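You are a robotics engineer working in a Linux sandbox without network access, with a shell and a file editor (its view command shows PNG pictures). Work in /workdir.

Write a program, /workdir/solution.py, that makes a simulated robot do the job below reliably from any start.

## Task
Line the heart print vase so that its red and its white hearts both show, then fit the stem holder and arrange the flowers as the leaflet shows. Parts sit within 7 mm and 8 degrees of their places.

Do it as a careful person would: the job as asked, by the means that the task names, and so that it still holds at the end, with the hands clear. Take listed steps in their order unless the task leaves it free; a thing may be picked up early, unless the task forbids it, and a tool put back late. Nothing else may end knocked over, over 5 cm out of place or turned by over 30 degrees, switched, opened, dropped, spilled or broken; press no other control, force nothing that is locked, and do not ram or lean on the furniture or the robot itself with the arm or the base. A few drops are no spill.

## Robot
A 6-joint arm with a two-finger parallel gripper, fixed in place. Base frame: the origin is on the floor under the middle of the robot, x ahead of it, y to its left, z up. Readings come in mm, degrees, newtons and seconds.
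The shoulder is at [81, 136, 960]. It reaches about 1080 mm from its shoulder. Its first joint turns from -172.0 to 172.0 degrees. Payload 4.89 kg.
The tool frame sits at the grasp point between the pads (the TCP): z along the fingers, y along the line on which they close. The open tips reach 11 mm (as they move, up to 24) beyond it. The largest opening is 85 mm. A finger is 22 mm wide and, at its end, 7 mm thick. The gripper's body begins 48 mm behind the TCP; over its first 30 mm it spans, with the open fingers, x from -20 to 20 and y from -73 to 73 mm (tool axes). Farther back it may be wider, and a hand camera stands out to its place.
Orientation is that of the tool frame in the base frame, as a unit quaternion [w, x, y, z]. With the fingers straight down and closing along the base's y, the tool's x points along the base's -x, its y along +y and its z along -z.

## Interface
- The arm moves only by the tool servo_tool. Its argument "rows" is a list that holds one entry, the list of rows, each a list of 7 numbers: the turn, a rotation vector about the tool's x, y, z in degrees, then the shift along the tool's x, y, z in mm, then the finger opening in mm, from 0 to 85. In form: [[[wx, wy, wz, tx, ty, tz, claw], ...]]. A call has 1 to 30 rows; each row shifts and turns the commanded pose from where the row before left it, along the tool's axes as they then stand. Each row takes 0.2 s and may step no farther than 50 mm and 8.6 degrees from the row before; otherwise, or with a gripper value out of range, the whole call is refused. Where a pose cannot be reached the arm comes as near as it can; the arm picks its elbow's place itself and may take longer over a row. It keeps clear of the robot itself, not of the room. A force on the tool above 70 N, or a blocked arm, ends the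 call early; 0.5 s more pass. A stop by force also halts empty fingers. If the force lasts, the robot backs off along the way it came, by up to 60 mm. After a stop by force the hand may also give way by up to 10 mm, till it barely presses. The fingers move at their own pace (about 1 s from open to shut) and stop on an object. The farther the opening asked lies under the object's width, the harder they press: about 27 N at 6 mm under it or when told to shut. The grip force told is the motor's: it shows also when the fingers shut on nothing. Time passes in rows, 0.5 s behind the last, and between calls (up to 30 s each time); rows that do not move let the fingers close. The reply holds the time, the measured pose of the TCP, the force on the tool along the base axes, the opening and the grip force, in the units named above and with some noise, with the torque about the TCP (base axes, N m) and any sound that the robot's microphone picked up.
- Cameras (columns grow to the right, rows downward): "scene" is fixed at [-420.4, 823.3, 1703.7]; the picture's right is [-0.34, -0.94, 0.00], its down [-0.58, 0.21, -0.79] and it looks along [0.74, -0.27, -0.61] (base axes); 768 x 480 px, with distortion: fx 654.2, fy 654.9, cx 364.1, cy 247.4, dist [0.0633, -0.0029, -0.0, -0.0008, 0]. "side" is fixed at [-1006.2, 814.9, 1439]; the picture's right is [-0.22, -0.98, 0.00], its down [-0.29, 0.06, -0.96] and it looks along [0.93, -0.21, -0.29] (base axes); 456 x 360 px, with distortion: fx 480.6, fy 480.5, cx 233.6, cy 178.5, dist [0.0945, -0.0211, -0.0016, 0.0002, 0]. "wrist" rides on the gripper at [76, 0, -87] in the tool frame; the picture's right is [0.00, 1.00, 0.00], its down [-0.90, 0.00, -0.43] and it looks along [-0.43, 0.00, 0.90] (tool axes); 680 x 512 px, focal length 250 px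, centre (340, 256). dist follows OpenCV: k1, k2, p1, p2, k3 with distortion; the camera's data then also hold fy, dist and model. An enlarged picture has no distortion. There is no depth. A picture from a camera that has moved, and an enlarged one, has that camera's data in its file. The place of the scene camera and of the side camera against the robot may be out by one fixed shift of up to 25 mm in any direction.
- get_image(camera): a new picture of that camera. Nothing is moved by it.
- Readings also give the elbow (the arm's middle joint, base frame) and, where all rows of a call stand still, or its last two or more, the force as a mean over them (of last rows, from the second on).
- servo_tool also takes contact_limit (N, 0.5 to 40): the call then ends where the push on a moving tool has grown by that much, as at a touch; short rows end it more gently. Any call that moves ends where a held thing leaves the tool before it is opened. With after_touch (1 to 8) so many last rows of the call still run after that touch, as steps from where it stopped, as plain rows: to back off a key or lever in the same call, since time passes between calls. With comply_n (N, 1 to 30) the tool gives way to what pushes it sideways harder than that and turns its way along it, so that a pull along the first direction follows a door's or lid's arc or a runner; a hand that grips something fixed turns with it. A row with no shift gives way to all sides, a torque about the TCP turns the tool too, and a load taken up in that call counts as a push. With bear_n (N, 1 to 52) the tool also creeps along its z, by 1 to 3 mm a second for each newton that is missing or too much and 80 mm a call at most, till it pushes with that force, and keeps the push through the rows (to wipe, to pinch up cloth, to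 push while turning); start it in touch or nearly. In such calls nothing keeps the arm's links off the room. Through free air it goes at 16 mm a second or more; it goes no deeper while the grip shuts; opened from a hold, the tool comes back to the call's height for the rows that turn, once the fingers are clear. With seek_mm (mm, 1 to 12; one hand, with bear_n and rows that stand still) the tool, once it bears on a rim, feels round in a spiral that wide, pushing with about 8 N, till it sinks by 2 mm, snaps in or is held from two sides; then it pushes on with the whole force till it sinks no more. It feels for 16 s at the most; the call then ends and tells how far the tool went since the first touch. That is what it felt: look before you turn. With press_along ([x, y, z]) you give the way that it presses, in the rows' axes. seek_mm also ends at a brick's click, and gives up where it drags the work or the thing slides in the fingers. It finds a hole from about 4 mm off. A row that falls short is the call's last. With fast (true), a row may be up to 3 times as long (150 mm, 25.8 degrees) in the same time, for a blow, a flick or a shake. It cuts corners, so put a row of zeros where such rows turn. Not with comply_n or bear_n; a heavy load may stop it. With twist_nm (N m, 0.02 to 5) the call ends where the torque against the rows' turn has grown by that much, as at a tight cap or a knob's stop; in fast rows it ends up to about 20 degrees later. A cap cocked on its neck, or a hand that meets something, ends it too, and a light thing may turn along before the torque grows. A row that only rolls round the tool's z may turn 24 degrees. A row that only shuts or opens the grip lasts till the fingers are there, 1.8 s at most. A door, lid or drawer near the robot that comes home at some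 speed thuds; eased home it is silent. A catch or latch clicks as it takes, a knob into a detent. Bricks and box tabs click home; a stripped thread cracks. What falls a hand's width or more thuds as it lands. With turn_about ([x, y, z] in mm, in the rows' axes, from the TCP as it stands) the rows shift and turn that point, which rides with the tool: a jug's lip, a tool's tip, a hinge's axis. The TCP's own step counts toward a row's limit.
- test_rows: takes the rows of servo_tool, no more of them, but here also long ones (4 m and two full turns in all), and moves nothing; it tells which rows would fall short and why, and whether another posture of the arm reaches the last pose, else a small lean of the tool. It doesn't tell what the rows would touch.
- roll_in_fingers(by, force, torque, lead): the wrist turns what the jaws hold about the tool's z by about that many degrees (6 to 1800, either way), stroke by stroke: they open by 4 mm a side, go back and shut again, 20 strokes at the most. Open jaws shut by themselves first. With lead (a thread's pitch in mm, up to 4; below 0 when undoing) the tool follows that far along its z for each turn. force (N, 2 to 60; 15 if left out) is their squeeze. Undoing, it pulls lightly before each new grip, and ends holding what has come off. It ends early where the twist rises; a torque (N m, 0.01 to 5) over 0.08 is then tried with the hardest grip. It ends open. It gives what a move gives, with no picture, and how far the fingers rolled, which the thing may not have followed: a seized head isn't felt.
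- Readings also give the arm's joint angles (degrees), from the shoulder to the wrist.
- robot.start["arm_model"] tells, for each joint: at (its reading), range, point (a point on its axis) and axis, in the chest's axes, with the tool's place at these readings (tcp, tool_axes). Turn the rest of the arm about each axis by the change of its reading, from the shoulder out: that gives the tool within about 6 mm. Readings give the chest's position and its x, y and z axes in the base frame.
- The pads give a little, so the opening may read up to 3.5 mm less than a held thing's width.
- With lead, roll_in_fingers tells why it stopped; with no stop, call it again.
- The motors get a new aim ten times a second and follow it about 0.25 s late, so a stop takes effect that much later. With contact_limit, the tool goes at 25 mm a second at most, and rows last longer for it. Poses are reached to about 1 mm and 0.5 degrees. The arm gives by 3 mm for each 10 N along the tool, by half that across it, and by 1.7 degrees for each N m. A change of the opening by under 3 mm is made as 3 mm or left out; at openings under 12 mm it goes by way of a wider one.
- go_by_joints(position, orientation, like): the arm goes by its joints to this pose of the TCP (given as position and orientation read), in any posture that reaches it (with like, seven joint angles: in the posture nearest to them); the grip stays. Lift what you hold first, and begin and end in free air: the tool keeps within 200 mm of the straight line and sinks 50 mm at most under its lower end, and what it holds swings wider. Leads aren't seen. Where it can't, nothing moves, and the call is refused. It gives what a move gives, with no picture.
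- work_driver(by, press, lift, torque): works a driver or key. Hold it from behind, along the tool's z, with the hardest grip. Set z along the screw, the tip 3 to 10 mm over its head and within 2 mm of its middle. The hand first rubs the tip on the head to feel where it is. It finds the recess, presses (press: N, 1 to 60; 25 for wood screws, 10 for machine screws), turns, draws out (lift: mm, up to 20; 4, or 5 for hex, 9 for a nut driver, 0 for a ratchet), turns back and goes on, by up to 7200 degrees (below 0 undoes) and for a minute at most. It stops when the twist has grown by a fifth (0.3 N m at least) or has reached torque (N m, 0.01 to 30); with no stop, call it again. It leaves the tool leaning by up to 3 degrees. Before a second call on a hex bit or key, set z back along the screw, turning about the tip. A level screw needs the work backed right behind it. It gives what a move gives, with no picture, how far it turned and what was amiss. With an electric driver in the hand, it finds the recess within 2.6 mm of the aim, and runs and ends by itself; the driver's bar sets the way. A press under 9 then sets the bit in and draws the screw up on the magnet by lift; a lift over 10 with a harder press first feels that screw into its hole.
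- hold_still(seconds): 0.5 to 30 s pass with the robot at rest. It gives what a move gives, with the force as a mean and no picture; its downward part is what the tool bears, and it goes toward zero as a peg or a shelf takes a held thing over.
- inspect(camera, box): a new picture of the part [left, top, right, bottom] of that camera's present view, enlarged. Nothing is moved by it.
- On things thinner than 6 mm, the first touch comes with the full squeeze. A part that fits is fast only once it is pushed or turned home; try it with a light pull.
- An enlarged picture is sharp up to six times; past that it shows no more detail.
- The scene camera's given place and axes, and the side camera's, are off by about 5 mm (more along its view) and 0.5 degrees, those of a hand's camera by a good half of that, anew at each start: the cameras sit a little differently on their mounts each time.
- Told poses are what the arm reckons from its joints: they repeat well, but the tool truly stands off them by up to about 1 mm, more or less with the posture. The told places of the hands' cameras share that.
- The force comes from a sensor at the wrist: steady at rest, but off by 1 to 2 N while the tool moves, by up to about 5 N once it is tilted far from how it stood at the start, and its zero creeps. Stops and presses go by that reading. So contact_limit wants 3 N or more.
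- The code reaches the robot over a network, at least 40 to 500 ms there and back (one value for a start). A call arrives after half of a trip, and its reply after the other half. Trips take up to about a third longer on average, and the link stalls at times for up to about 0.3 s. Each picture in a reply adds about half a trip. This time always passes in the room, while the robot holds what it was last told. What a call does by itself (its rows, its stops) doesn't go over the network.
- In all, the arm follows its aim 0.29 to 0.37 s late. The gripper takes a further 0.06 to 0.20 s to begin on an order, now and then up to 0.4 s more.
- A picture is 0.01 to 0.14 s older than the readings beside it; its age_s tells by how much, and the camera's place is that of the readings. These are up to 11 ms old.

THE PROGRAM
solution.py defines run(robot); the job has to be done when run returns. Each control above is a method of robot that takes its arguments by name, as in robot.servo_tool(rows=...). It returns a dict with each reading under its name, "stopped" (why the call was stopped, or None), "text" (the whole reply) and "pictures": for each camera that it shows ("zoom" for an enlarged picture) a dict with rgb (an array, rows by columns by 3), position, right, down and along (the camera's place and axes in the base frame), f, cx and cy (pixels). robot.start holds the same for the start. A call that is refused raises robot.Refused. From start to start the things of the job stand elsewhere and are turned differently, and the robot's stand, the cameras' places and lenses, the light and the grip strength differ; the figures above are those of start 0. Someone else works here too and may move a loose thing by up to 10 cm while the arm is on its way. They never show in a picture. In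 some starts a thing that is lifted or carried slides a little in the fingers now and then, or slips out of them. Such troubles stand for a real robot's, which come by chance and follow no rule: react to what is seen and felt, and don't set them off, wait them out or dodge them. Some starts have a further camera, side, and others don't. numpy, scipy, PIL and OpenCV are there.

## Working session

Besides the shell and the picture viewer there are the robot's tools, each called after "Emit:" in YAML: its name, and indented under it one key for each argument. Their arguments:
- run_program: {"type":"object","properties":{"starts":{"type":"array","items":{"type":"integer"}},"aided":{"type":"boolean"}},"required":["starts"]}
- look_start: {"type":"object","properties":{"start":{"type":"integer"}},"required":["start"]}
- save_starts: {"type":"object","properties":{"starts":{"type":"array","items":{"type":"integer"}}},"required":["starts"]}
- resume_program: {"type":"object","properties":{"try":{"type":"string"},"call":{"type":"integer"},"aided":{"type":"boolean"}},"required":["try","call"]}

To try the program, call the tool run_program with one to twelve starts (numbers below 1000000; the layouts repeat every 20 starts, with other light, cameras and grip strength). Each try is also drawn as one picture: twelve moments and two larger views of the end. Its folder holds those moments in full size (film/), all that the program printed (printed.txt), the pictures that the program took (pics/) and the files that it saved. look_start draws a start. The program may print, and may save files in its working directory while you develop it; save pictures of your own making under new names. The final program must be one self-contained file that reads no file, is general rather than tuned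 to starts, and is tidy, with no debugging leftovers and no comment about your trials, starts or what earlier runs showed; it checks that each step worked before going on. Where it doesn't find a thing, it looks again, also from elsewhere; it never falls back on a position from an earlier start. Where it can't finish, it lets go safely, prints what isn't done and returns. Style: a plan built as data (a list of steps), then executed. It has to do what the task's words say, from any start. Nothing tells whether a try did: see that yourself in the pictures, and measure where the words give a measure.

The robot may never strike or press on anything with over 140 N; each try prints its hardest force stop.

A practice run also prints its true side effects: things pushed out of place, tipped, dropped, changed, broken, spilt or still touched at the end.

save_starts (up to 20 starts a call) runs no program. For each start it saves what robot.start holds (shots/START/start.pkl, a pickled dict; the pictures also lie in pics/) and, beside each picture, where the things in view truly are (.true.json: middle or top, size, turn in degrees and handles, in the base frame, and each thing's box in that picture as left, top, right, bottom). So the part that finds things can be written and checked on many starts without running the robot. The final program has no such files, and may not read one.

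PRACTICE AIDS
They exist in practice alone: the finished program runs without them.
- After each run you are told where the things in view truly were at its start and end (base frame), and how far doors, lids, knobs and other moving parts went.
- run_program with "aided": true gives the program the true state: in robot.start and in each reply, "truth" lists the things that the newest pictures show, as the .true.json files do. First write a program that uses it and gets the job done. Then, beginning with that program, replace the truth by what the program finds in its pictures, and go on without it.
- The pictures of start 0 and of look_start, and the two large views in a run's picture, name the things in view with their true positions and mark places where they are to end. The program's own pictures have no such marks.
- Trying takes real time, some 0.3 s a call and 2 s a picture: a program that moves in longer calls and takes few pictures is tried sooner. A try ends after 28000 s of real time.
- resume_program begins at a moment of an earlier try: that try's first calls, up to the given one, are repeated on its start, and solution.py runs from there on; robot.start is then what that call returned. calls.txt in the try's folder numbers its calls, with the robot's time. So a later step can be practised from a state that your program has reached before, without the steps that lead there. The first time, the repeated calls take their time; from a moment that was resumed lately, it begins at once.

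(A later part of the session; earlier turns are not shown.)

```bash
cd /workdir && cat src/b_view.py src/c_parts.py
```

```text
# ---------------------------------------------------------------- pictures

class View:
    """A picture of the hand camera, with its mounting error taken out."""

    def __init__(self, picture, mount, tool):
        axes = np.column_stack([picture["right"], picture["down"], picture["along"]])
        self.told = np.array(picture["position"], float), Rotation.from_matrix(axes).as_matrix()
        self.tool = tool
        self.f = picture["f"]
        self.centre = np.array([picture["cx"], picture["cy"]]) - 0.5
        self.rgb = cv2.GaussianBlur(np.asarray(picture["rgb"], np.float32), (0, 0), 0.7)
        self.remount(mount)

    def remount(self, mount):
        self.eye, self.axes = compose(self.told, mount)

    def tinted(self, colour):
        """The same view, showing only how much each pixel looks like a colour."""
        other = copy.copy(self)
        other.rgb = np.dstack([50 + 50 * likeness(self.rgb, colour)] * 3)
        return other

    def project(self, points):
        local = (points - self.eye) @ self.axes
        return self.centre + self.f * local[..., :2] / np.maximum(local[..., 2:], 1.0)

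    def scale(self, point):
        """Pixels for each mm at a point."""
        return self.f / ((point - self.eye) @ self.axes[:, 2])

    def inside(self, pixels):
        height, width = self.rgb.shape[:2]
        return np.all((pixels > 1) & (pixels < [width - 2, height - 2]), axis=-1)

    def sample(self, pixels, image=None):
        image = self.rgb if image is None else image
        flat = pixels.reshape(-1, pixels.shape[-2], 2).astype(np.float32)
        out = cv2.remap(image, flat, None, cv2.INTER_LINEAR, borderMode=cv2.BORDER_REPLICATE)
        return out.reshape(pixels.shape[:-1] + image.shape[2:])


class Grid:
    """A square of level ground round a point, in which things are searched for."""

    def __init__(self, middle, half, step):
        self.step = step
        ticks = np.arange(-half, half + step / 2, step)
        x, y = np.meshgrid(middle[0] + ticks, middle[1] + ticks)
        self.points = np.stack([x, y, 0 * x], -1)

    def flatten(self, view, z, image=None):
        """The picture laid out on the plane at height z, and where it covers that plane."""
        pixels = view.project(self.points + z * UP)
        return view.sample(pixels, image), view.inside(pixels)

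    def ring_sum(self, field, radius, width, waves):
        """Mean of a complex field round a ring, weighted by exp(-i waves angle)."""
        size = int((radius + 3 * width) / self.step)
        y, x = np.mgrid[-size:size + 1, -size:size + 1] * self.step
        kernel = np.exp(-0.5 * ((np.hypot(x, y) - radius) / width) ** 2)
        kernel = kernel / kernel.sum() * np.exp(-1j * waves * np.arctan2(y, x))

        def correlate(a, b):
            return cv2.filter2D(np.float32(a), -1, np.float32(b), borderType=cv2.BORDER_CONSTANT)

        return (correlate(field.real, kernel.real) - correlate(field.imag, kernel.imag)
                + 1j * (correlate(field.real, kernel.imag) + correlate(field.imag, kernel.real)))

    def peaks(self, score, count, apart):
        """The best separate cells, as (row and column, ground point)."""
        tops = np.argwhere((score == ndimage.maximum_filter(score, int(2 * apart / self.step) | 1))
                           & (score > 0))
        order = np.argsort(-score[tuple(tops.T)])[:count]
        return [(tuple(tops[i]), self.points[tuple(tops[i])]) for i in order]


def rim_score(grid, view, z, radius):
    """How well edges follow a level circle of this radius and height, about each cell."""
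    flat, seen = grid.flatten(view, z)
    flat = np.log(flat + 25)
    slope = cv2.Sobel(flat, -1, 1, 0) + 1j * cv2.Sobel(flat, -1, 0, 1)
    field = (slope ** 2).mean(-1) * seen
    field /= np.abs(field) + 0.05
    return grid.ring_sum(field, radius, max(1.2, grid.step), 2).real


def outline(view, pose, cloud, count):
    """Points and tangents along the outline of a convex body, in the body's frame."""
    pixels = view.project(placed(pose, cloud))
    order = cv2.convexHull(pixels.astype(np.float32), returnPoints=False)[:, 0]
    order = np.append(order, order[0])
    along = np.append(0, np.cumsum(np.linalg.norm(np.diff(pixels[order], axis=0), axis=1)))
    stations = np.linspace(0, along[-1], count, endpoint=False)
    side = np.searchsorted(along, stations, "right") - 1
    sides = cloud[order[side + 1]] - cloud[order[side]]
    share = (stations - along[side]) / (along[side + 1] - along[side])
    return cloud[order[side]] + share[:, None] * sides, unit(sides)


def ring_edge(radius, centre, count):
    points = circle(radius, 0, count)
    return points + centre, unit(np.cross(UP, points))


def join_edges(edges):
    return tuple(np.concatenate(column) for column in zip(*edges))


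def match_edges(view, pose, edges, reach):
    """For each model point the nearest clear edge across it, within `reach` mm.

    Gives the points, the edges' pixels, the normals, and which points found an edge.
    """
    points, tangents = edges
    pixels = view.project(placed(pose, points))
    keep = view.inside(pixels)
    points, pixels = points[keep], pixels[keep]
    if len(points) == 0:
        return points, pixels, pixels, np.zeros(0, bool)
    along = unit(view.project(placed(pose, points + 0.2 * tangents[keep])) - pixels)
    normals = along[:, ::-1] * [1, -1]
    span = max(2.5, reach * view.scale(placed(pose, points.mean(0))))
    steps = np.arange(-span - 1, span + 1.01, 0.5)
    line = pixels[:, None] + steps[:, None] * normals[:, None]
    profile = np.log(sum(view.sample(line + k * along[:, None]) for k in (-1.2, 0, 1.2)) / 3 + 30)
    strength = np.linalg.norm(profile[:, 4:] - profile[:, :-4], axis=-1)
    steps = steps[2:-2]
    middle = strength[:, 1:-1]
    crest = (middle >= strength[:, :-2]) & (middle > strength[:, 2:]) & (middle > 0.035)
    worth = crest * np.minimum(middle, 0.2) * np.exp(-(steps[1:-1] / span) ** 2)
    rows, best = np.arange(len(points)), worth.argmax(1) + 1
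    a, b, c = (strength[rows, best + k] for k in (-1, 0, 1))
    offset = steps[best] + 0.25 * np.clip((a - c) / np.minimum(a - 2 * b + c, -1e-6), -1, 1)
    return points, pixels + offset[:, None] * normals, normals, worth.max(1) > 0


def misfit(view, pose, match):
    """Distances in mm between matched edges and the model."""
    points, pixels, normals, found = match
    points = placed(pose, points)
    return (((view.project(points) - pixels) * normals).sum(1) / view.scale(points))[found]


def moved(pose, delta):
    return pose[0] + delta[:3], turn(delta[3:]) @ pose[1]


def fit(views, model, pose, slack, reaches=(4, 2.5, 1.5, 1, 0.7)):
    """Fits a model's edges to pictures.

    `slack` is how far the pose may be expected to be off: three shifts, three turns.
    Gives the pose and the share of the model's points that lie on an edge.
    """
    slack, delta = np.asarray(slack, float), np.zeros(6)
    for reach in reaches:
        now = moved(pose, delta * slack)
        matches = [match_edges(v, now, model(v, now), reach) for v in views]

        def residuals(d):
            trial = moved(pose, d * slack)
            gaps = np.concatenate([misfit(v, trial, m) for v, m in zip(views, matches)])
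            return np.append(np.sign(gaps) * np.sqrt(np.log1p((4 * gaps / reach) ** 2)), d)

        delta = least_squares(residuals, delta, max_nfev=12).x
    pose = moved(pose, delta * slack)
    good = sum((np.abs(misfit(v, pose, m)) < max(0.4, 0.8 / v.scale(pose[0]))).sum()
               for v, m in zip(views, matches))
    return pose, good / max(60, sum(len(m[0]) for m in matches))


# ---------------------------------------------------------------- vase, liner and holder

def vase_edges(view, pose):
    """The vase's origin is the middle of its rim."""
    return join_edges([ring_edge(VASE_RADIUS, 0 * UP, 90), ring_edge(VASE_BORE, 0 * UP, 90)])


def lip_centre(view, rim):
    """The middle of the vase's rim from the dark line on its near lip, and how clear that line is."""
    middles = Grid(rim, 6, 0.2).points + (TABLE + LIP_HEIGHT) * UP
    rays = heading(bearing(view.eye - rim) + np.arange(-84, 85, 3))
    grey = np.log(view.rgb.mean(2) + 20)
    inner, line, outer = (view.sample(view.project(middles[..., None, :] + radius * rays), grey)
                          for radius in LIP_RADIUS + np.array([-1.5, 0, 1.5]))
    darker = (np.clip(np.minimum(inner, outer) - line, -0.1, 0.4)
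              + 0.25 * np.clip(inner + outer - 2 * line, -0.1, 0.8))
    score = ndimage.gaussian_filter(darker.mean(-1), 1)
    best = np.unravel_index(score.argmax(), score.shape)
    return np.append(middles[best][:2], TABLE + VASE_HEIGHT), score[best]


def heart_print(view, rims):
    """The share of small red specks on a vase whose rim would have its middle at each point."""
    r, g, b = np.moveaxis(view.rgb + 4, -1, 0)
    size = int(15 * view.scale(np.reshape(rims, (-1, 3)).mean(0))) | 1
    specks = ramp(cv2.morphologyEx((r - 1.3 * np.maximum(g, b)) / (r + 30), cv2.MORPH_TOPHAT,
                                   np.ones((size, size), np.uint8)), 0.08, 0.2)
    specks = cv2.blur(specks, (size, size))
    spots = [view.project(rims + point) for z in (-130, -100, -70) for point in circle(20, z, 5)]
    return np.mean([np.minimum(view.sample(spot, specks), 0.3) * view.inside(spot) for spot in spots], 0)


def vase_guesses(grid, views, z, count):
    rim = sum(rim_score(grid, v, z, VASE_RADIUS - 1.5) for v in views)
    hearts = np.mean([heart_print(v, grid.points + z * UP) for v in views], 0)
    return [(point + z * UP, LEVEL) for _, point in grid.peaks(rim * hearts ** 2, count, 25)]


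def liner_outline(view, pose, width=2 * LINER_RADIUS):
    """The liner's origin is the middle of its upper rim; a grip narrows it along its y."""
    cloud = np.vstack([circle(LINER_RADIUS, 0, 90), circle(LINER_RADIUS, -LINER_HEIGHT, 90)])
    return outline(view, pose, cloud * [1, width / (2 * LINER_RADIUS), 1], 160)


def liner_edges(view, pose, width=2 * LINER_RADIUS):
    rim, tangents = ring_edge(LINER_RADIUS, 0 * UP, 60)
    return join_edges([liner_outline(view, pose, width),
                       (rim * [1, width / (2 * LINER_RADIUS), 1], tangents)])


def holder_edges(view, pose):
    flange = np.vstack([circle(FLANGE_RADIUS - inset, z, 72)
                        for inset, z in ((2, 0), (0.6, -0.6), (0, -2), (0, -FLANGE_THICK))])
    mouths = join_edges([ring_edge(HOLE_MOUTH, centre, 16) for centre in circle(MOUTH_RING, 0, 8)])
    knob = np.vstack([circle(KNOB_RADIUS + 1, 0, 24), circle(KNOB_RADIUS + 1, KNOB_HEIGHT, 24)])
    cover = cv2.convexHull(view.project(placed(pose, knob)).astype(np.float32))
    clear = np.array([cv2.pointPolygonTest(cover, tuple(pixel), False) < 0
                      for pixel in view.project(placed(pose, mouths[0]))])
    return join_edges([(mouths[0][clear], mouths[1][clear]), outline(view, pose, flange, 72),
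                       ring_edge(KNOB_MOUTH, KNOB_HEIGHT * UP, 16)])


def hole_pattern(grid, view, z):
    """Strength and phase of a ring of eight dark holes about each cell."""
    grey = view.rgb.mean(2)
    size = int(13 * view.scale(grid.points.mean((0, 1)) + z * UP)) | 1
    around = cv2.morphologyEx(grey, cv2.MORPH_CLOSE,
                              cv2.getStructuringElement(cv2.MORPH_ELLIPSE, (size, size)))
    dark, seen = grid.flatten(view, z, np.minimum((around - grey) / (around + 20), 0.3))
    return grid.ring_sum(dark * seen + 0j, HOLE_RING, 2.5, 8)


def holder_guesses(grid, views, z, count):
    holes = sum(hole_pattern(grid, v, z) for v in views)
    rim = sum(rim_score(grid, v, z - 2, FLANGE_RADIUS) for v in views)
    score = np.abs(holes) * ndimage.maximum_filter(np.maximum(rim, 0), int(4 / grid.step) | 1)
    return [(point + z * UP, turn(UP * -np.degrees(np.angle(holes[cell])) / 8))
            for cell, point in grid.peaks(score, count, 30)]


def rim_guesses(grid, views, z, radius, count):
    score = sum(rim_score(grid, v, z, radius) for v in views)
    return [(point + z * UP, LEVEL) for _, point in grid.peaks(score, count, 25)]


def calibrate(views, holder):
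    """The camera's mounting error and the holder's pose, from several views of the holder."""
    apart = [fit([v], holder_edges, holder_guesses(Grid(holder[0], 70, 0.7), [v], holder[0][2], 1)[0],
                 (5, 5, 5, 1, 1, 5))[0] for v in views]
    matches = []
    for view, pose in zip(views, apart):
        steps = np.round(turn_of(holder[1] @ pose[1].T)[2] / 45)
        pose = pose[0], pose[1] @ turn(45 * steps * UP)
        matches.append(match_edges(view, pose, holder_edges(view, pose), 0.7))

    def unpack(x):
        return (x[:3], turn(x[3:6])), (holder[0] + x[6:9], turn(x[9] * UP) @ holder[1])

    def residuals(x):
        mount, pose = unpack(x)
        for view in views:
            view.remount(mount)
        gaps = np.concatenate([misfit(v, pose, m) for v, m in zip(views, matches)])
        return np.concatenate([0.1 * gaps / 0.4, x[:3] / 3, x[3:6] / 0.3, [x[8] / 3]])

    best = least_squares(residuals, np.zeros(10), loss="soft_l1")
    return *unpack(best.x), np.median(np.abs(residuals(best.x)[:-7])) * 4
```

```bash
cd /workdir && cat src/d_stems.py
```

```text
# ---------------------------------------------------------------- flowers and heart pick

@dataclass(frozen=True)
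class Kind:
    name: str
    colour: str
    length: float       # from the stem's tip to the top of the head
    neck: float         # from the tip to where the head's colour begins
    collar: float       # the radius there
    head: float         # half the head's width
    squeeze: float      # the opening that holds it
    hold: float = 12.0  # how far below its top it is held
    stem_colour: str = "green"

    @property
    def bare(self):
        return self.length - 58


ROSE = Kind("red rose", "red", 169.0, 138.0, 8.0, 19.0, 24.0)
PINK_BUD = Kind("pink rosebud", "pink", 135.0, 110.0, 7.0, 15.5, 20.0)
WHITE_BUD = Kind("white rosebud", "white", 135.0, 110.0, 7.0, 15.5, 20.0)
HEART = Kind("heart pick", "red", 201.0, 160.0, 2.0, 25.0, 44.0, 15.0, "pale")
BUNCH = [HEART] + 2 * [WHITE_BUD] + 2 * [PINK_BUD] + 4 * [ROSE]
BLOCK_HOLES = np.array([[x, y, 0.0] for y in (-62, 0, 62) for x in (-75, 0, 75)])


def ramp(value, low, high):
    return np.clip((value - low) / (high - low), 0, 1)


def greenness(rgb):
    r, g, b = np.moveaxis(rgb + 4, -1, 0)
    return 1 - np.maximum(r, b) / g


def likeness(rgb, colour):
    """How much each pixel looks like a colour, from 0 to 1."""
    r, g, b = np.moveaxis(rgb + 4, -1, 0)
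    if colour == "green":
        return ramp(greenness(rgb), 0.08, 0.22)
    if colour == "red":
        return ramp(g / r, 0.42, 0.3)
    if colour == "pink":
        return ramp(g / r, 0.3, 0.4) * ramp(r * b / g ** 2, 1.15, 1.35)
    low, high = np.minimum(np.minimum(r, g), b), np.maximum(np.maximum(r, g), b)
    if colour == "white":
        return ramp(low / high, 0.6, 0.75)
    return ramp(low, 20, 120)


def head_points(kind):
    """Points well inside the head; a stem's origin is its tip, and z runs up the stem."""
    if kind is HEART:
        return np.array([[0, 0, kind.length - drop] for drop in (12, 18, 24, 30)], float)
    return np.vstack([circle(7, kind.length - drop, 3) for drop in (11, 22)])


def head_colour(view, pose, kind):
    """A white head takes on the hue of what lights it, so it is told by not being red or pink."""
    rgb = view.sample(view.project(placed(pose, head_points(kind))))
    shares = {"red": likeness(rgb, "red").mean(), "pink": likeness(rgb, "pink").mean(), "white": 0.3}
    return max(shares, key=shares.get)


def standing_scores(grid, views):
    """For each kind, how much it seems to stand upright in the block at each cell."""
    floor = TABLE + BLOCK_FLOOR

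    def swept(view, colour, points):
        image = likeness(view.rgb, colour)
        return np.mean([view.sample(view.project(grid.points + point), image)
                        * view.inside(view.project(grid.points + point)) for point in points], 0)

    bare = [z * UP for z in TABLE + BLOCK_HEIGHT + np.arange(3, 50, 9)]
    stem = np.mean([swept(v, "green", bare) for v in views], 0)
    scores = {}
    for kind in set(BUNCH):
        heads = [swept(v, kind.colour, head_points(kind) + floor * UP) for v in views]
        scores[kind] = np.min(heads, 0) ** 2 if kind is HEART else stem * np.mean(heads, 0)
    return scores


def find_block(grid, views, kinds=None, yaws=range(-90, 90, 2)):
    """The block's pose at its holes' floor, the kinds in its holes, and each hole's score.

    `kinds` maps the numbers of the filled holes to their kinds, where these are known.
    """
    scores = {kind: cv2.blur(cv2.dilate(np.float32(score), np.ones((3, 3))), (3, 3))
              for kind, score in standing_scores(grid, views).items()}
    anything = np.max(list(scores.values()), 0)
    maps = ({hole: scores[kind] for hole, kind in kinds.items()} if kinds
            else dict.fromkeys(range(len(BLOCK_HOLES)), anything))

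    def from_middle(score, offset):
        shift = np.column_stack([np.eye(2), -offset[:2] / grid.step])
        return cv2.warpAffine(score, shift, score.shape[::-1])

    def best_at(yaw):
        offsets = BLOCK_HOLES @ turn(yaw * UP).T
        total = sum(from_middle(score, offsets[hole]) for hole, score in maps.items())
        return total.max(), yaw, np.unravel_index(total.argmax(), total.shape)

    _, yaw, cell = max(map(best_at, yaws), key=lambda found: found[0])
    pose = grid.points[cell] + (TABLE + BLOCK_FLOOR) * UP, turn(yaw * UP)
    table = np.array([[from_middle(scores[kind], offset)[cell] for kind in BUNCH]
                      for offset in BLOCK_HOLES @ pose[1].T])
    if not kinds:
        kinds = {hole: BUNCH[i] for hole, i in zip(*linear_sum_assignment(-table))}
    return pose, kinds, {hole: table[hole, BUNCH.index(kind)] for hole, kind in kinds.items()}


def heart_body():
    """The puffed heart on top of its stick."""
    u = np.radians(np.arange(-80, 130, 7))
    lobe = np.column_stack([10.6 + 13.6 * np.cos(u) + 2.5 * np.sin(u), 0 * u, 1 + 15.4 * np.sin(u)])
    rim = np.vstack([lobe, lobe * [-1, 1, 1], [[0, 0, -27.8]]])
    return np.vstack([rim * np.cos(w) + [0, 7.9 * np.sin(w), HEART.length - 17.5]
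                      for w in np.radians(np.arange(-75, 76, 15))])


def heart_edges(view, pose):
    points, tangents = outline(view, pose, heart_body(), 90)
    out = np.abs(points[:, 0])
    keep = (out > 14) | ((out > 4) & (points[:, 2] < HEART.length - 25))
    return points[keep], tangents[keep]


def trace(view, stem, kind, end, swing):
    """Follows a stem from its neck to where it ends in the picture.

    `end` is how far from the tip it should end, `swing` how far that end may be off.
    Gives the end and the neck, both on the plane through the supposed stem that faces
    the camera, and the share of the stem that was seen.
    """
    tip, axis = stem[0], stem[1][:, 2]
    side = unit(np.cross(axis, view.eye - tip))
    step, last = 0.25, kind.bare if kind.stem_colour == "green" else end + 60
    along = np.arange(end - 1.7 * swing - 5, last, step)
    across = np.arange(-swing - 12, swing + 12.01, step)
    rgb = view.sample(view.project(tip + along[:, None, None] * axis + across[:, None] * side))
    strip = likeness(rgb, kind.stem_colour)
    if kind.stem_colour == "green":     # light from warm surroundings dulls the green
        green = greenness(rgb)
        beside = np.percentile(green, 70, axis=1, keepdims=True)
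        strip = np.maximum(strip, ramp(green, -0.15, -0.03) * ramp(green - beside, 0.1, 0.22))
    core = ndimage.uniform_filter1d(strip, 15, axis=1)
    ridge = core - 0.5 * (np.roll(core, 16, 1) + np.roll(core, -16, 1))

    def columns(at_end, at_head, rows):
        share = (along[rows] - end) / (kind.length - kind.hold - end)
        offsets = np.multiply.outer(at_end, 1 - share) + np.multiply.outer(at_head, share)
        return np.clip(np.round((offsets - across[0]) / step).astype(int), 0, len(across) - 1)

    at_end, at_head = np.meshgrid(np.arange(-swing, swing + 0.1, step), np.arange(-5, 5.1, step))
    rows = np.flatnonzero(along > end + 3)[::5]
    score = ridge[rows, columns(at_end, at_head, rows)].mean(-1)
    best = np.unravel_index(ndimage.gaussian_filter(score, 1).argmax(), score.shape)
    at_end, at_head = at_end[best], at_head[best]

    rows = np.arange(len(along))
    line = columns(at_end, at_head, rows)
    middle = ndimage.uniform_filter1d(strip, 7, axis=1)[rows, line]
    level = np.percentile(middle[along > end], 75 if kind.stem_colour == "green" else 30)
    on = np.minimum(middle, level) * (ridge[rows, line] > 0.05 * level)
    gain = on - 0.5 * level
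    first = np.cumsum(np.where((gain < 0) & (along > end + swing + 4), 0.05 * gain, gain)).argmin()
    seen = float(np.mean(on[first:] > max(0.5 * level, 0.2))) * (0 < first < len(along) - 80)
    head = tip + (kind.length - kind.hold) * axis + at_head * side
    return tip + along[first] * axis + across[line[first]] * side, head, seen


def ray_to_plane(view, point, origin, normal):
    ray = point - view.eye
    return view.eye + ray * ((origin - view.eye) @ normal) / (ray @ normal)


def ray_to_sphere(view, point, centre, radius):
    """The far point where the line of sight through `point` meets a sphere."""
    ray = unit(point - view.eye)
    nearest = view.eye + ray * ((centre - view.eye) @ ray)
    return nearest + ray * np.sqrt(max(radius ** 2 - np.sum((nearest - centre) ** 2), 0))


def find_neck(view, tip, axis, kind):
    """A point on the line of sight to where the stem's colour gives way to the head's."""
    side = unit(np.cross(axis, view.eye - tip))
    points = tip + (kind.neck + np.arange(-24, 16, 0.2))[:, None] * axis
    rgb = view.sample(view.project(points[:, None] + np.linspace(-1.2, 1.2, 9)[:, None] * side)).mean(1)
    hue = np.clip(np.log((rgb[:, 1] + 4) / (rgb[:, 0] + 4)), -0.7, 0.7)
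    return points[ndimage.gaussian_filter1d(hue, 4, order=1).argmin()]
```

```bash
cd /workdir && cat src/e_arm.py
```

```text
# ---------------------------------------------------------------- the arm

class Trouble(Exception):
    """Something did not go as it should; the step may be tried again."""


class Slipped(Trouble):
    """The held thing has left the fingers."""


def apart(a, b):
    """About how far the hand and its load move between two poses."""
    return np.linalg.norm(a[0] - b[0]) + 100 * np.linalg.norm(a[1] - b[1])


def finger_reach(opening):
    """How far the finger tips stand beyond the tool's origin."""
    return np.interp(opening, [20, 40, 60, 75, 85], [24, 23, 20, 15.5, 11])


def hand_boxes(opening):
    """Fingers, body, wrist and camera as boxes in the hand, for y >= 0: low and high corners."""
    tip, y = finger_reach(opening), opening / 2
    return np.array([
        [(-11, y, tip - 38), (11, y + 8, tip)],
        [(-14, y, tip - 52), (14, y + 22, tip - 37)],
        [(-20, -70, -65), (20, y / 2 + 48, tip - 46)],
        [(-20, -70, -92), (20, 68, -52)],
        [(-38, -70, -170), (38, 42, -98)],
        [(-60, -70, -300), (60, 60, -170)],
        [(-55, -70, -123), (-30, 14, -81)],
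        [(64, -70, -118), (100, 14, -82)],
        [(36, -70, -128), (70, 7, -100)]], np.float32).transpose(1, 0, 2)


NO_BALLS = np.zeros((0, 4))


def balls(points, radius):
    points = np.reshape(points, (-1, 3))
    return np.column_stack([points, np.full(len(points), radius)])


def balls_at(pose, shape):
    return np.column_stack([placed(pose, shape[:, :3]), shape[:, 3]])


def tube_balls(radius, height):
    """A cylinder that hangs from its origin."""
    return np.vstack([balls(circle(radius - 7, z, 16), 8) for z in (-6, 6 - height)]
                     + [balls(circle(radius / 2.2, -7, 6), 8)]
                     + [balls(z * UP, radius) for z in np.arange(-radius, radius - height, -25)])


def holder_balls():
    return np.vstack([balls(circle(41, -4, 16), 6), balls(circle(22, -7, 8), 8),
                      balls(circle(27, 8 - HOLDER_DEPTH, 12), 9), balls(9 * UP, 13)])


def stem_balls(kind):
    stick = balls(np.arange(2, kind.length - 30, 9)[:, None] * UP, 2.5)
    if kind is HEART:
        lobes = [[x, 0, kind.length - drop]
                 for x, drop in ((15, 12), (-15, 12), (0, 15), (8, 24), (-8, 24), (0, 33))]
        return np.vstack([stick, balls(lobes, 10)])
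    return np.vstack([stick, balls((kind.length - kind.head + 3) * UP, kind.head),
                      balls((kind.length - 30) * UP, 11)])


def room(positions, axes, opening, obstacles, held=NO_BALLS):
    """For each pose of the tool, the least distance from the hand and its load to the obstacles."""
    near = np.linalg.norm(obstacles[:, None, :3] - positions[::3], axis=-1).min(1) < 360
    obstacles = obstacles[near]
    local = np.float32((obstacles[:, :3] - positions[:, None]) @ axes)[:, :, None]
    to_load = np.linalg.norm(local - np.float32(held[:, :3]), axis=-1) - held[:, 3]
    local[..., 1] = np.abs(local[..., 1])
    low, high = hand_boxes(opening)
    outside = np.maximum(low - local, local - high)
    to_hand = np.linalg.norm(np.maximum(outside, 0), axis=-1) + np.minimum(outside.max(-1), 0)
    gaps = np.concatenate([to_hand, to_load], -1).min(-1) - obstacles[:, 3]
    return gaps.min(-1, initial=100.0)


def lowest(positions, axes, opening, held=NO_BALLS):
    """For each pose of the tool, the height of the lowest point of the hand and its load."""
    low, high = hand_boxes(opening)
    up = axes[:, 2]
    hand = np.minimum(up[:, None, ::2] * low[:, ::2], up[:, None, ::2] * high[:, ::2]).sum(-1)
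    hand -= np.abs(up[:, 1:2]) * high[:, 1]
    load = up @ held[:, :3].T - held[:, 3]
    return positions[:, 2] + np.hstack([hand, load]).min(1)


class Arm:
    """Straight moves, the grip and the hand camera."""

    def __init__(self, robot):
        self.robot = robot
        self.opening = 85.0
        self.mount = np.zeros(3), LEVEL
        self.read(robot.start)
        picture = robot.get_image(camera="wrist")["pictures"]["wrist"]
        self.lens = View(picture, self.mount, self.pose)
        self.camera = compose(invert(self.pose), self.lens.told)
        model = robot.start["arm_model"]
        point, axis = np.array(model["point"], float), np.array(model["axis"], float)
        self.shoulder = point[0] + robot.start["chest position"]
        self.side_step = (point[6] - point[0]) @ axis[1]
        self.wrist_length = abs((point[6] - point[4]) @ axis[5])
        self.tool_length = abs((model["tcp"] - point[5]) @ axis[6])
        self.length = sum(np.linalg.norm(np.cross(point[b] - point[a], axis[1]))
                          for a, b in ((1, 3), (3, 4)))

    def read(self, reply):
        w, x, y, z = reply["orientation"]
        self.pose = np.array(reply["position"], float), Rotation.from_quat([x, y, z, w]).as_matrix()
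        self.gap, self.force = reply["finger_gap"], np.array(reply["force"], float)

    def spare_reach(self, positions, axes):
        """How much farther the arm could stretch at each pose; below zero where it can't go."""
        wrist = positions - self.tool_length * axes[..., 2] - self.shoulder
        out = np.maximum(np.hypot(wrist[..., 0], wrist[..., 1]), self.side_step + 1)
        side = heading(90 + np.degrees(np.arctan2(wrist[..., 1], wrist[..., 0])
                                       - np.arcsin(self.side_step / out)))
        link = unit(np.cross(axes[..., 2], side))
        stretch = np.linalg.norm(wrist - self.side_step * side - self.wrist_length * link, axis=-1)
        sound = (np.abs((axes[..., 2] * side).sum(-1)) < 0.95) & ((axes[..., 0] * link).sum(-1) < 0.97)
        return np.where(sound, self.length - stretch, -100.0)

    def send(self, rows, **options):
        """Runs rows, and tells whether they ended at a touch."""
        for first in range(0, len(rows), 30):
            batch = [[*map(float, row), float(self.opening)] for row in rows[first:first + 30]]
            reply = self.robot.servo_tool(rows=[batch], **options)
            self.read(reply)
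            stopped = reply["stopped"]
            if stopped and "left the tool" in stopped:
                raise Slipped("it slipped out of the fingers")
            if stopped and options:
                return True
            if stopped or any(name.startswith("out of reach") for name in reply):
                raise Trouble(f"the arm did not get there ({stopped or 'out of reach'})")
        return False

    def move(self, *poses, step=40.0, **options):
        rows, at = [], self.pose
        for pose in poses:
            count = int(max(np.linalg.norm(pose[0] - at[0]) / step,
                            np.linalg.norm(turn_of(pose[1] @ at[1].T)) / 7)) + 1
            for after in zip(*between(at, pose, np.arange(1, count + 1) / count)):
                shift, axes = compose(invert(at), after)
                rows.append([*turn_of(axes), *shift])
                at = after
        return self.send(rows, **options)

    def shift(self, by, **options):
        return self.move(shifted(self.pose, by), **options)

    def feel(self, by, force=3.0, step=4.0):
        """Shifts gently, and tells whether something was touched on the way."""
        return self.shift(by, step=step, contact_limit=force)

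    def settle(self, pose, point=(0, 0, 0)):
        """Goes to a pose so that a point of the hand ends as near to its place as can be."""
        for _ in range(2):
            if np.linalg.norm(turn_of(pose[1] @ self.pose[1].T)) > 0.7:
                self.move(pose, step=20)
        for near in (0.6, 0.7, 0.8, 1.0):
            error = placed(pose, point) - placed(self.pose, point)
            if np.linalg.norm(error) < near:
                break
            self.shift(error, step=20)

    def grip(self, opening):
        self.opening = min(opening, 85.0)
        for _ in range(3):
            with contextlib.suppress(Slipped):
                self.send([np.zeros(6)] * 3)
                return

    def eye_pose(self, tool):
        return compose(compose(tool, self.camera), self.mount)

    def look(self, points):
        """An enlarged picture of the part of the hand camera's view that holds the points."""
        self.lens.eye, self.lens.axes = self.eye_pose(self.pose)
        whole = np.array(self.lens.rgb.shape[1::-1])
        pixels = np.clip(self.lens.project(points), 0, whole)
        low, high = pixels.min(0), pixels.max(0)
        size = whole * np.clip(((high - low) / whole).max(), 1 / 6, 1)
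        corner = np.clip((low + high - size) / 2, 0, whole - size)
        box = [int(round(edge)) for edge in (*corner, *(corner + size))]
        picture = self.robot.inspect(camera="wrist", box=box)["pictures"]["zoom"]
        return View(picture, self.mount, self.pose)

    def viewpoint(self, target, azimuth, tilt, distance, aside):
        """The tool's pose from which the camera has the target well clear of the fingers."""
        axes = leaning(azimuth, tilt)
        sight = unit(axes @ self.camera[1] @ [aside, -0.12, 1])
        return target - distance * sight - axes @ self.camera[0], axes

    def route(self, goal, obstacles, held):
        """Poses to pass on a short, clear way to the goal, found by growing ways from both ends."""
        def leeway(way):
            return np.minimum(room(*way, self.opening, obstacles, held),
                              lowest(*way, self.opening, held) - TABLE - BLOCK_HEIGHT)

        def clear(a, b):
            way = between(a, b, np.linspace(0, 1, int(apart(a, b) / 9) + 2))
            needed = np.min([np.minimum(margin, gap - 1 + 0.2 * np.linalg.norm(way[0] - end, axis=1))
                             for end, gap in zip(ends[0], gaps)], 0)
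            return (self.spare_reach(*way).min() >= least_reach
                    and all((leeway((way[0][k::-step], way[1][k::-step])) >= needed[k::-step]).all()
                            for k, step in ((-1, 5), (-1, 1))))

        def wander(pose, other):
            out = heading(bearing(pose[0]))
            spread = random.choice((15, 35, 70))
            axes = between(pose, other, [random.choice((0, 0, 0.3, 1))])[1][0]
            return (pose[0] + spread * (random.normal(size=3) + 0.5 * UP),
                    turn(np.cross(out, UP) * random.choice((0, 0, spread / 4))) @ axes)

        def shortened(way):
            way = [way[0]] + [pose for a, b in itertools.pairwise(way)
                              for pose in zip(*between(a, b, [0.25, 0.5, 0.75, 1]))]
            kept, at = [way[0]], 0
            while at < len(way) - 1:
                at = next((k for k in range(len(way) - 1, at + 1, -1) if clear(way[at], way[k])), at + 1)
                kept.append(way[at])
            return kept

        start, random = self.pose, np.random.default_rng(0)
        ends = between(start, goal, [0, 1])
        gaps, least_reach = leeway(ends), min(8.0, self.spare_reach(*ends).min() - 1)
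        trees, found = ([[start]], [[goal]]), []
        for count in range(3000):
            margin = max(5.0, 18 - count / 60) if not found else margin
            if count == 0 and clear(start, goal):
                return [goal]
            mine, theirs = trees[count % 2], trees[1 - count % 2]
            way = mine[random.integers(len(mine))]
            pose = wander(way[-1], theirs[0][0])
            if not (clear(pose, pose) and clear(way[-1], pose)):
                continue
            mine.append(way + [pose])
            other = min(theirs, key=lambda w: apart(w[-1], pose))
            if clear(pose, other[-1]):
                whole = mine[-1] + other[::-1]
                found.append(shortened(whole[::-1] if count % 2 else whole))
            if len(found) == 4:
                break
        if not found:
            raise Trouble("no clear way was found")
        return min(found, key=lambda way: sum(apart(a, b) for a, b in itertools.pairwise(way)))[1:]
```

```bash
cd /workdir && sed -n 1,330p src/f_job.py
```

```text
# ---------------------------------------------------------------- the job

@dataclass
class Part:
    """The vase, the liner or the holder: how to find it, and where it was last seen."""
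    name: str
    edges: object
    guesses: object
    shape: np.ndarray
    height: float       # of its origin while it stands where it was laid out
    good: float         # the share of its edges that a true fit shows
    pose: tuple = None


@dataclass(eq=False)
class Stem:
    kind: Kind
    pose: tuple
    source: int = None  # its hole in the block, while it is there


@dataclass
class Hole:
    mouth: np.ndarray
    axis: np.ndarray
    depth: float

    @classmethod
    def of(cls, holder, angle):
        """The hole at an angle from the heart's long axis; None for the middle one."""
        if angle is None:
            return cls(placed(holder, KNOB_HEIGHT * UP), holder[1][:, 2], MIDDLE_DEPTH)
        lean = np.radians(HOLE_LEAN)
        return cls(placed(holder, HOLE_RING * heading(angle)),
                   holder[1] @ (np.sin(lean) * heading(angle) + np.cos(lean) * UP), HOLE_DEPTH)

    def stem_pose(self, across, height=None):
        """A stem's pose with its tip so far above the mouth, or else fully home."""
        height = -self.depth if height is None else height
        return self.mouth + height * self.axis, frame(self.axis, across)


def grasp_pose(stem, kind, azimuth, lean):
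    axes = leaning(azimuth, lean, stem[1][:, 2])
    return placed(stem, (kind.length - kind.hold) * UP) - 12 * axes[:, 2], axes


def around(centre, radius):
    return centre + radius * np.vstack([LEVEL, -LEVEL])


def sweep(poses, by, count=4):
    """All positions and axes that the poses pass while they shift by a vector."""
    shares = np.linspace(0, 1, count)[:, None]
    return (np.concatenate([position + shares * by for position, _ in poses]),
            np.repeat([axes for _, axes in poses], count, 0))


class Job:
    def __init__(self, robot):
        self.robot, self.arm = robot, Arm(robot)
        on_board = TABLE + BOARD_HEIGHT
        self.vase = Part("vase", vase_edges, vase_guesses, tube_balls(VASE_RADIUS, VASE_HEIGHT),
                         TABLE + VASE_HEIGHT, 0.45)
        self.liner = Part("pink liner", liner_edges, partial(rim_guesses, radius=LINER_RADIUS),
                          tube_balls(LINER_RADIUS, LINER_HEIGHT), on_board + LINER_HEIGHT, 0.45)
        self.holder = Part("stem holder", holder_edges, holder_guesses, holder_balls(),
                           on_board + HOLDER_DEPTH, 0.45)
        self.spare_liners, self.stems, self.block = [], [], None
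        self.held, self.in_hand, self.lean = None, None, None

    # ---- moving about

    def obstacles(self, without=None):
        things = [t for t in (self.vase, self.liner, self.holder, *self.stems)
                  if t.pose is not None and t is not without and t is not self.held]
        return np.vstack([balls_at(t.pose, self.shape(t)) for t in things]
                         + [balls_at(pose, self.liner.shape) for pose in self.spare_liners] + [NO_BALLS])

    @staticmethod
    def shape(thing):
        return stem_balls(thing.kind) if isinstance(thing, Stem) else thing.shape

    def load(self):
        return balls_at(self.in_hand, self.shape(self.held)) if self.held else NO_BALLS

    def travel(self, goal, opening=None):
        """Goes to a pose by a clear way; empty fingers take the given opening."""
        opening = None if self.held else opening
        if opening is not None and abs(opening - self.arm.opening) > 1:
            if room(*sweep([self.arm.pose], 0, 1), opening, self.obstacles())[0] > 5:
                self.arm.opening = opening
        self.arm.move(*self.arm.route(goal, self.obstacles(), self.load()))
        if opening is not None and abs(opening - self.arm.gap) > 2:
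            self.arm.grip(opening)

    def view(self, target, radius, side=0.0, tilt=20.0, distance=270.0):
        """Goes where the camera has a target in sight, as near to the wish as can be, and looks."""
        for more, less, farther in itertools.product((0, 10, 20, 30), (1, 0.5, 0), (0, 60)):
            pose = self.arm.viewpoint(target, bearing(target) + side * less, tilt + more,
                                      distance + farther + 70 * bool(self.held), 0.6 * bool(self.held))
            if (self.arm.spare_reach(*pose) > 12
                    and room(*sweep([pose], 0, 1), 85, self.obstacles(), self.load())[0] > 20):
                self.travel(pose, 85)
                return self.arm.look(around(target, radius))
        raise Trouble("there is no place to look from")

    def overview(self, attempt=0):
        """Wide pictures from high above the table; each attempt looks from other places."""
        views, middle = [], TABLE_BEARING + (0, -12, 12)[attempt % 3]
        for azimuth in middle + np.array([-18, 0, 18]):
            pose = (660 - 40 * (attempt % 3)) * heading(azimuth) + (TABLE + 400) * UP, leaning(azimuth, 15)
            self.travel(pose, 85)
            views.append(self.arm.look(around(800 * heading(azimuth) + (TABLE + 60) * UP, 290)))
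        return Grid(830 * heading(middle), 450, 2.0), views

    # ---- finding things

    def is_pink(self, views, pose):
        points = placed(pose, np.vstack([circle(18, z, 8) for z in (-20, -50, -80)]))
        shares = [likeness(v.sample(v.project(points)), "pink")[v.inside(v.project(points))]
                  for v in views]
        return np.append(np.concatenate(shares), 0).mean() > 0.5

    def looks_right(self, part, views, pose):
        if part is self.vase:
            return max(heart_print(v, pose[0][None])[0] for v in views) > 0.07
        return part is not self.liner or self.is_pink(views, pose)

    def spot(self, part, grid, views):
        """Takes the likeliest place of a part in wide pictures as its own, if there is one."""
        for guess in part.guesses(grid, views, part.height, count=8):
            if self.looks_right(part, views, guess):
                part.pose = self.like_before(part, guess)
                return

    def liners(self, grid, views):
        """The liners that stand on the board."""
        return [pose for pose in self.liner.guesses(grid, views, TABLE + BOARD_HEIGHT + LINER_HEIGHT, count=8)
                if fit(views, liner_edges, pose, (4, 4, 4, 0.1, 0.1, 0.1))[1] > 0.55]

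    def like_before(self, part, pose):
        """The holder's holes repeat every 45 degrees; this keeps each hole's name."""
        if part is self.holder and part.pose is not None:
            steps = np.round(turn_of(part.pose[1] @ pose[1].T)[2] / 45)
            return pose[0], pose[1] @ turn(45 * steps * UP)
        return pose

    def refit(self, part, views):
        """Measures a part in close pictures, and tells whether it was there."""
        guesses = part.guesses(Grid(part.pose[0], 45, 0.8), views, part.height, count=1)
        slack = (3, 3, 0.5, 0.1, 0.1, 3 if part is self.holder else 0.01)
        start = np.append(part.pose[0][:2], part.height), part.pose[1]
        fits = [fit(views, part.edges, self.like_before(part, guess), slack, (2, 1.2, 0.8))
                for guess in [start] + guesses]
        pose, quality = max(fits, key=lambda found: found[1])
        if quality < part.good or not self.looks_right(part, views, pose):
            return False
        part.pose = pose
        return True

    def find(self, part):
        """Measures a part from close by, and searches for it if it isn't where it was."""
        for attempt in range(4):
            if attempt:
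                self.spot(part, *self.overview(attempt - 1))
            target = part.pose[0] - 30 * UP * (part is not self.holder)
            if self.refit(part, [self.view(target, 70 if part is self.holder else 110)]):
                return
        raise Trouble(f"the {part.name} was not found")

    def find_stems(self):
        """Measures the block of stems from two sides, and searches for it if need be."""
        waiting = [stem for stem in self.stems if stem.source is not None]
        known = {stem.source: stem.kind for stem in waiting}
        for attempt in range(4):
            if attempt:
                grid, views = self.overview(attempt - 1)
                self.place_stems(*find_block(grid, views, known, self.block_yaws())[:2])
            middle = self.block[0] + 110 * UP
            views = [self.view(middle, 190, side, 30, 330) for side in (-12, 33)]
            pose, kinds, scores = find_block(Grid(middle, 240, 1.5), views, known, self.block_yaws())
            if min(scores.values()) > 0.1 and np.mean(list(scores.values())) > 0.35:
                self.place_stems(pose, kinds)
                return
        raise Trouble("the stems were not found in their block")

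    def block_yaws(self):
        return bearing(self.block[1][:, 0]) + np.array(sorted(range(-45, 46), key=abs))

    def place_stems(self, block, kinds):
        self.block = block
        if not self.stems:
            self.stems = [Stem(kind, None, hole) for hole, kind in kinds.items()]
        for stem in self.stems:
            if stem.source is not None:
                stem.pose = placed(block, BLOCK_HOLES[stem.source]), block[1]

    def survey(self):
        """Finds the kit, and the camera's mounting error from four views of the holder."""
        for attempt in range(4):
            grid, views = self.overview(attempt)
            for part in (self.vase, self.liner, self.holder):
                self.spot(part, grid, views)
            if any(part.pose is None for part in (self.vase, self.liner, self.holder)):
                continue
            self.stems = []
            self.place_stems(*find_block(grid, views)[:2])
            self.spare_liners = [pose for pose in self.liners(grid, views) if not self.is_pink(views, pose)]
            close = [self.view(self.holder.pose[0], 70, side, tilt, distance) for side, tilt, distance
                     in ((-50, 15, 290), (0, 5, 260), (45, 20, 300), (-15, 38, 270))]
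            mount, pose, error = calibrate(close, self.holder.pose)
            if error < 0.3:
                self.arm.mount, self.holder.pose = mount, pose
                self.name_holes()
                return
        raise Trouble("the kit was not found")

    def name_holes(self):
        """Lets the holder's y axis point along the board, away from the robot."""
        position, axes = self.holder.pose
        away = bearing(self.liner.pose[0] - position)
        steps = np.round(wrap(away - bearing(axes[:, 1])) / 45)
        self.holder.pose = position, axes @ turn(45 * steps * UP)

    # ---- liner and holder

    def pick(self, part, below, opening, squeeze, width):
        """Takes a part from above, with the finger tips so far below its origin."""
        for _ in range(4):
            self.find(part)
            out = bearing(part.pose[0])
            obstacles = self.obstacles(without=part)

            def grasp(azimuth):
                axes = leaning(azimuth, 25)
                return part.pose[0] - below * UP - finger_reach(width) * axes[:, 2], axes

            def worth(azimuth):
                way = sweep([grasp(azimuth)], 50 * UP)
                return (min(room(*way, opening, obstacles).min(), self.arm.spare_reach(*way).min(), 25)
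                        - 0.05 * abs(azimuth - out + 10))

            azimuth = max(out + np.arange(-60, 61, 10), key=worth)
            self.travel(shifted(grasp(azimuth), 45 * UP), opening)
            if not self.refit(part, [self.arm.look(placed(part.pose, part.shape[:, :3] * 1.3))]):
                continue
            self.arm.settle(shifted(grasp(azimuth), 45 * UP))
            before = part.pose[0]
            if (self.arm.feel(-45 * UP, 4, 5)
                    or not self.refit(part, [self.arm.look(placed(part.pose, part.shape[:, :3] * 1.3))])
                    or np.linalg.norm(part.pose[0] - before) > 3.5):
                self.arm.shift(45 * UP)
                continue
            self.arm.settle(grasp(azimuth))
            self.arm.grip(squeeze)
            if abs(self.arm.gap - width) < 2.5:
                if part is self.liner:
                    part.pose = part.pose[0], frame(UP, self.arm.pose[1][:, 0])
                self.held, self.in_hand = part, compose(invert(self.arm.pose), part.pose)
                self.arm.shift(50 * UP, step=10)
                return
            self.arm.grip(opening)
            self.arm.shift(45 * UP)
        raise Trouble(f"the {part.name} could not be taken")

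    def see_held_part(self, beside=np.zeros((0, 3))):
        """Measures how the liner or the holder sits in the fingers, and gives the picture."""
        part = self.held
        pose = compose(self.arm.pose, self.in_hand)
        view = self.arm.look(np.vstack([placed(pose, part.shape[:, :3] * 1.35), beside]))
        edges = part.edges
        if part is self.liner:
            pose = pose[0], frame(pose[1][:, 2], self.arm.pose[1][:, 0])
            edges = partial(liner_edges, width=self.arm.gap)
        fits = [fit([view], edges, pose, slack, reaches) for slack, reaches in (
            ((1, 1, 1, 1, 1, 1), (1.5, 1, 0.7)), ((4, 4, 4, 5, 5, 5), (8, 6, 4, 2.5, 1.5, 1, 0.7)))]
        pose, quality = max(fits, key=lambda found: found[1])
        if quality < 0.35:
            raise Trouble(f"the {part.name} is not seen in the fingers")
        self.in_hand = compose(invert(self.arm.pose), pose)
        return view

    def tool_for(self, pose):
        return compose(pose, invert(self.in_hand))

    def let_go(self, opening, away):
        self.held.pose = compose(self.arm.pose, self.in_hand)
        self.held = None
        self.arm.grip(opening)
        self.arm.shift(away, step=15)

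    def over_vase(self, height, axes):
        """Brings the held part so high over the vase's rim, and measures both in one picture."""
        for _ in range(3):
            rim = self.vase.pose[0]
            self.travel(self.tool_for((rim + height * UP, axes)))
            rim, clearness = lip_centre(self.see_held_part(rim + circle(VASE_RADIUS + 12)), rim)
            if clearness > 0.17:
                self.vase.pose = rim, LEVEL
                return rim
            self.find(self.vase)
        raise Trouble("the vase is not seen under the hand")

    def nest(self, pose, drop, sink, play, force):
        """Lowers a round foot, `drop` below the held part's origin, by `sink` into an opening.

        At `pose` the foot is level with the opening, and in its middle as far as can be
        seen. It is set down at one spot after another, the likeliest first, till it sinks.
        """
        def hits(offset):
            return np.exp(-(np.linalg.norm((spots - offset)[..., :2], axis=-1) / play) ** 4)

        spots = Grid(np.zeros(2), 6, 0.3).points.reshape(-1, 3)
        chance, foot = (4 + (spots ** 2).sum(1)) ** -3, placed(self.in_hand, -drop * UP)
        self.arm.settle(self.tool_for(shifted(pose, 5 * UP)), foot)
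        for count in range(30):
            self.arm.feel(-(sink + 7) * UP, force * (1 + count / 20), 2)
            offset = placed(self.arm.pose, foot) - placed(pose, -drop * UP)
            if offset[2] < -0.55 * sink:
                return
            chance *= 1 - 0.8 * hits(offset)
            spot = spots[np.argmax(hits(spots[:, None]) @ chance)]
            self.arm.move(shifted(self.arm.pose, (4 - offset[2]) * UP),
                          shifted(self.arm.pose, spot + 4 * UP - offset))
        self.arm.shift(45 * UP, step=10)
        raise Trouble(f"the {self.held.name} does not go in")

    def see_lining(self):
        """The liner's pose in the vase."""
```

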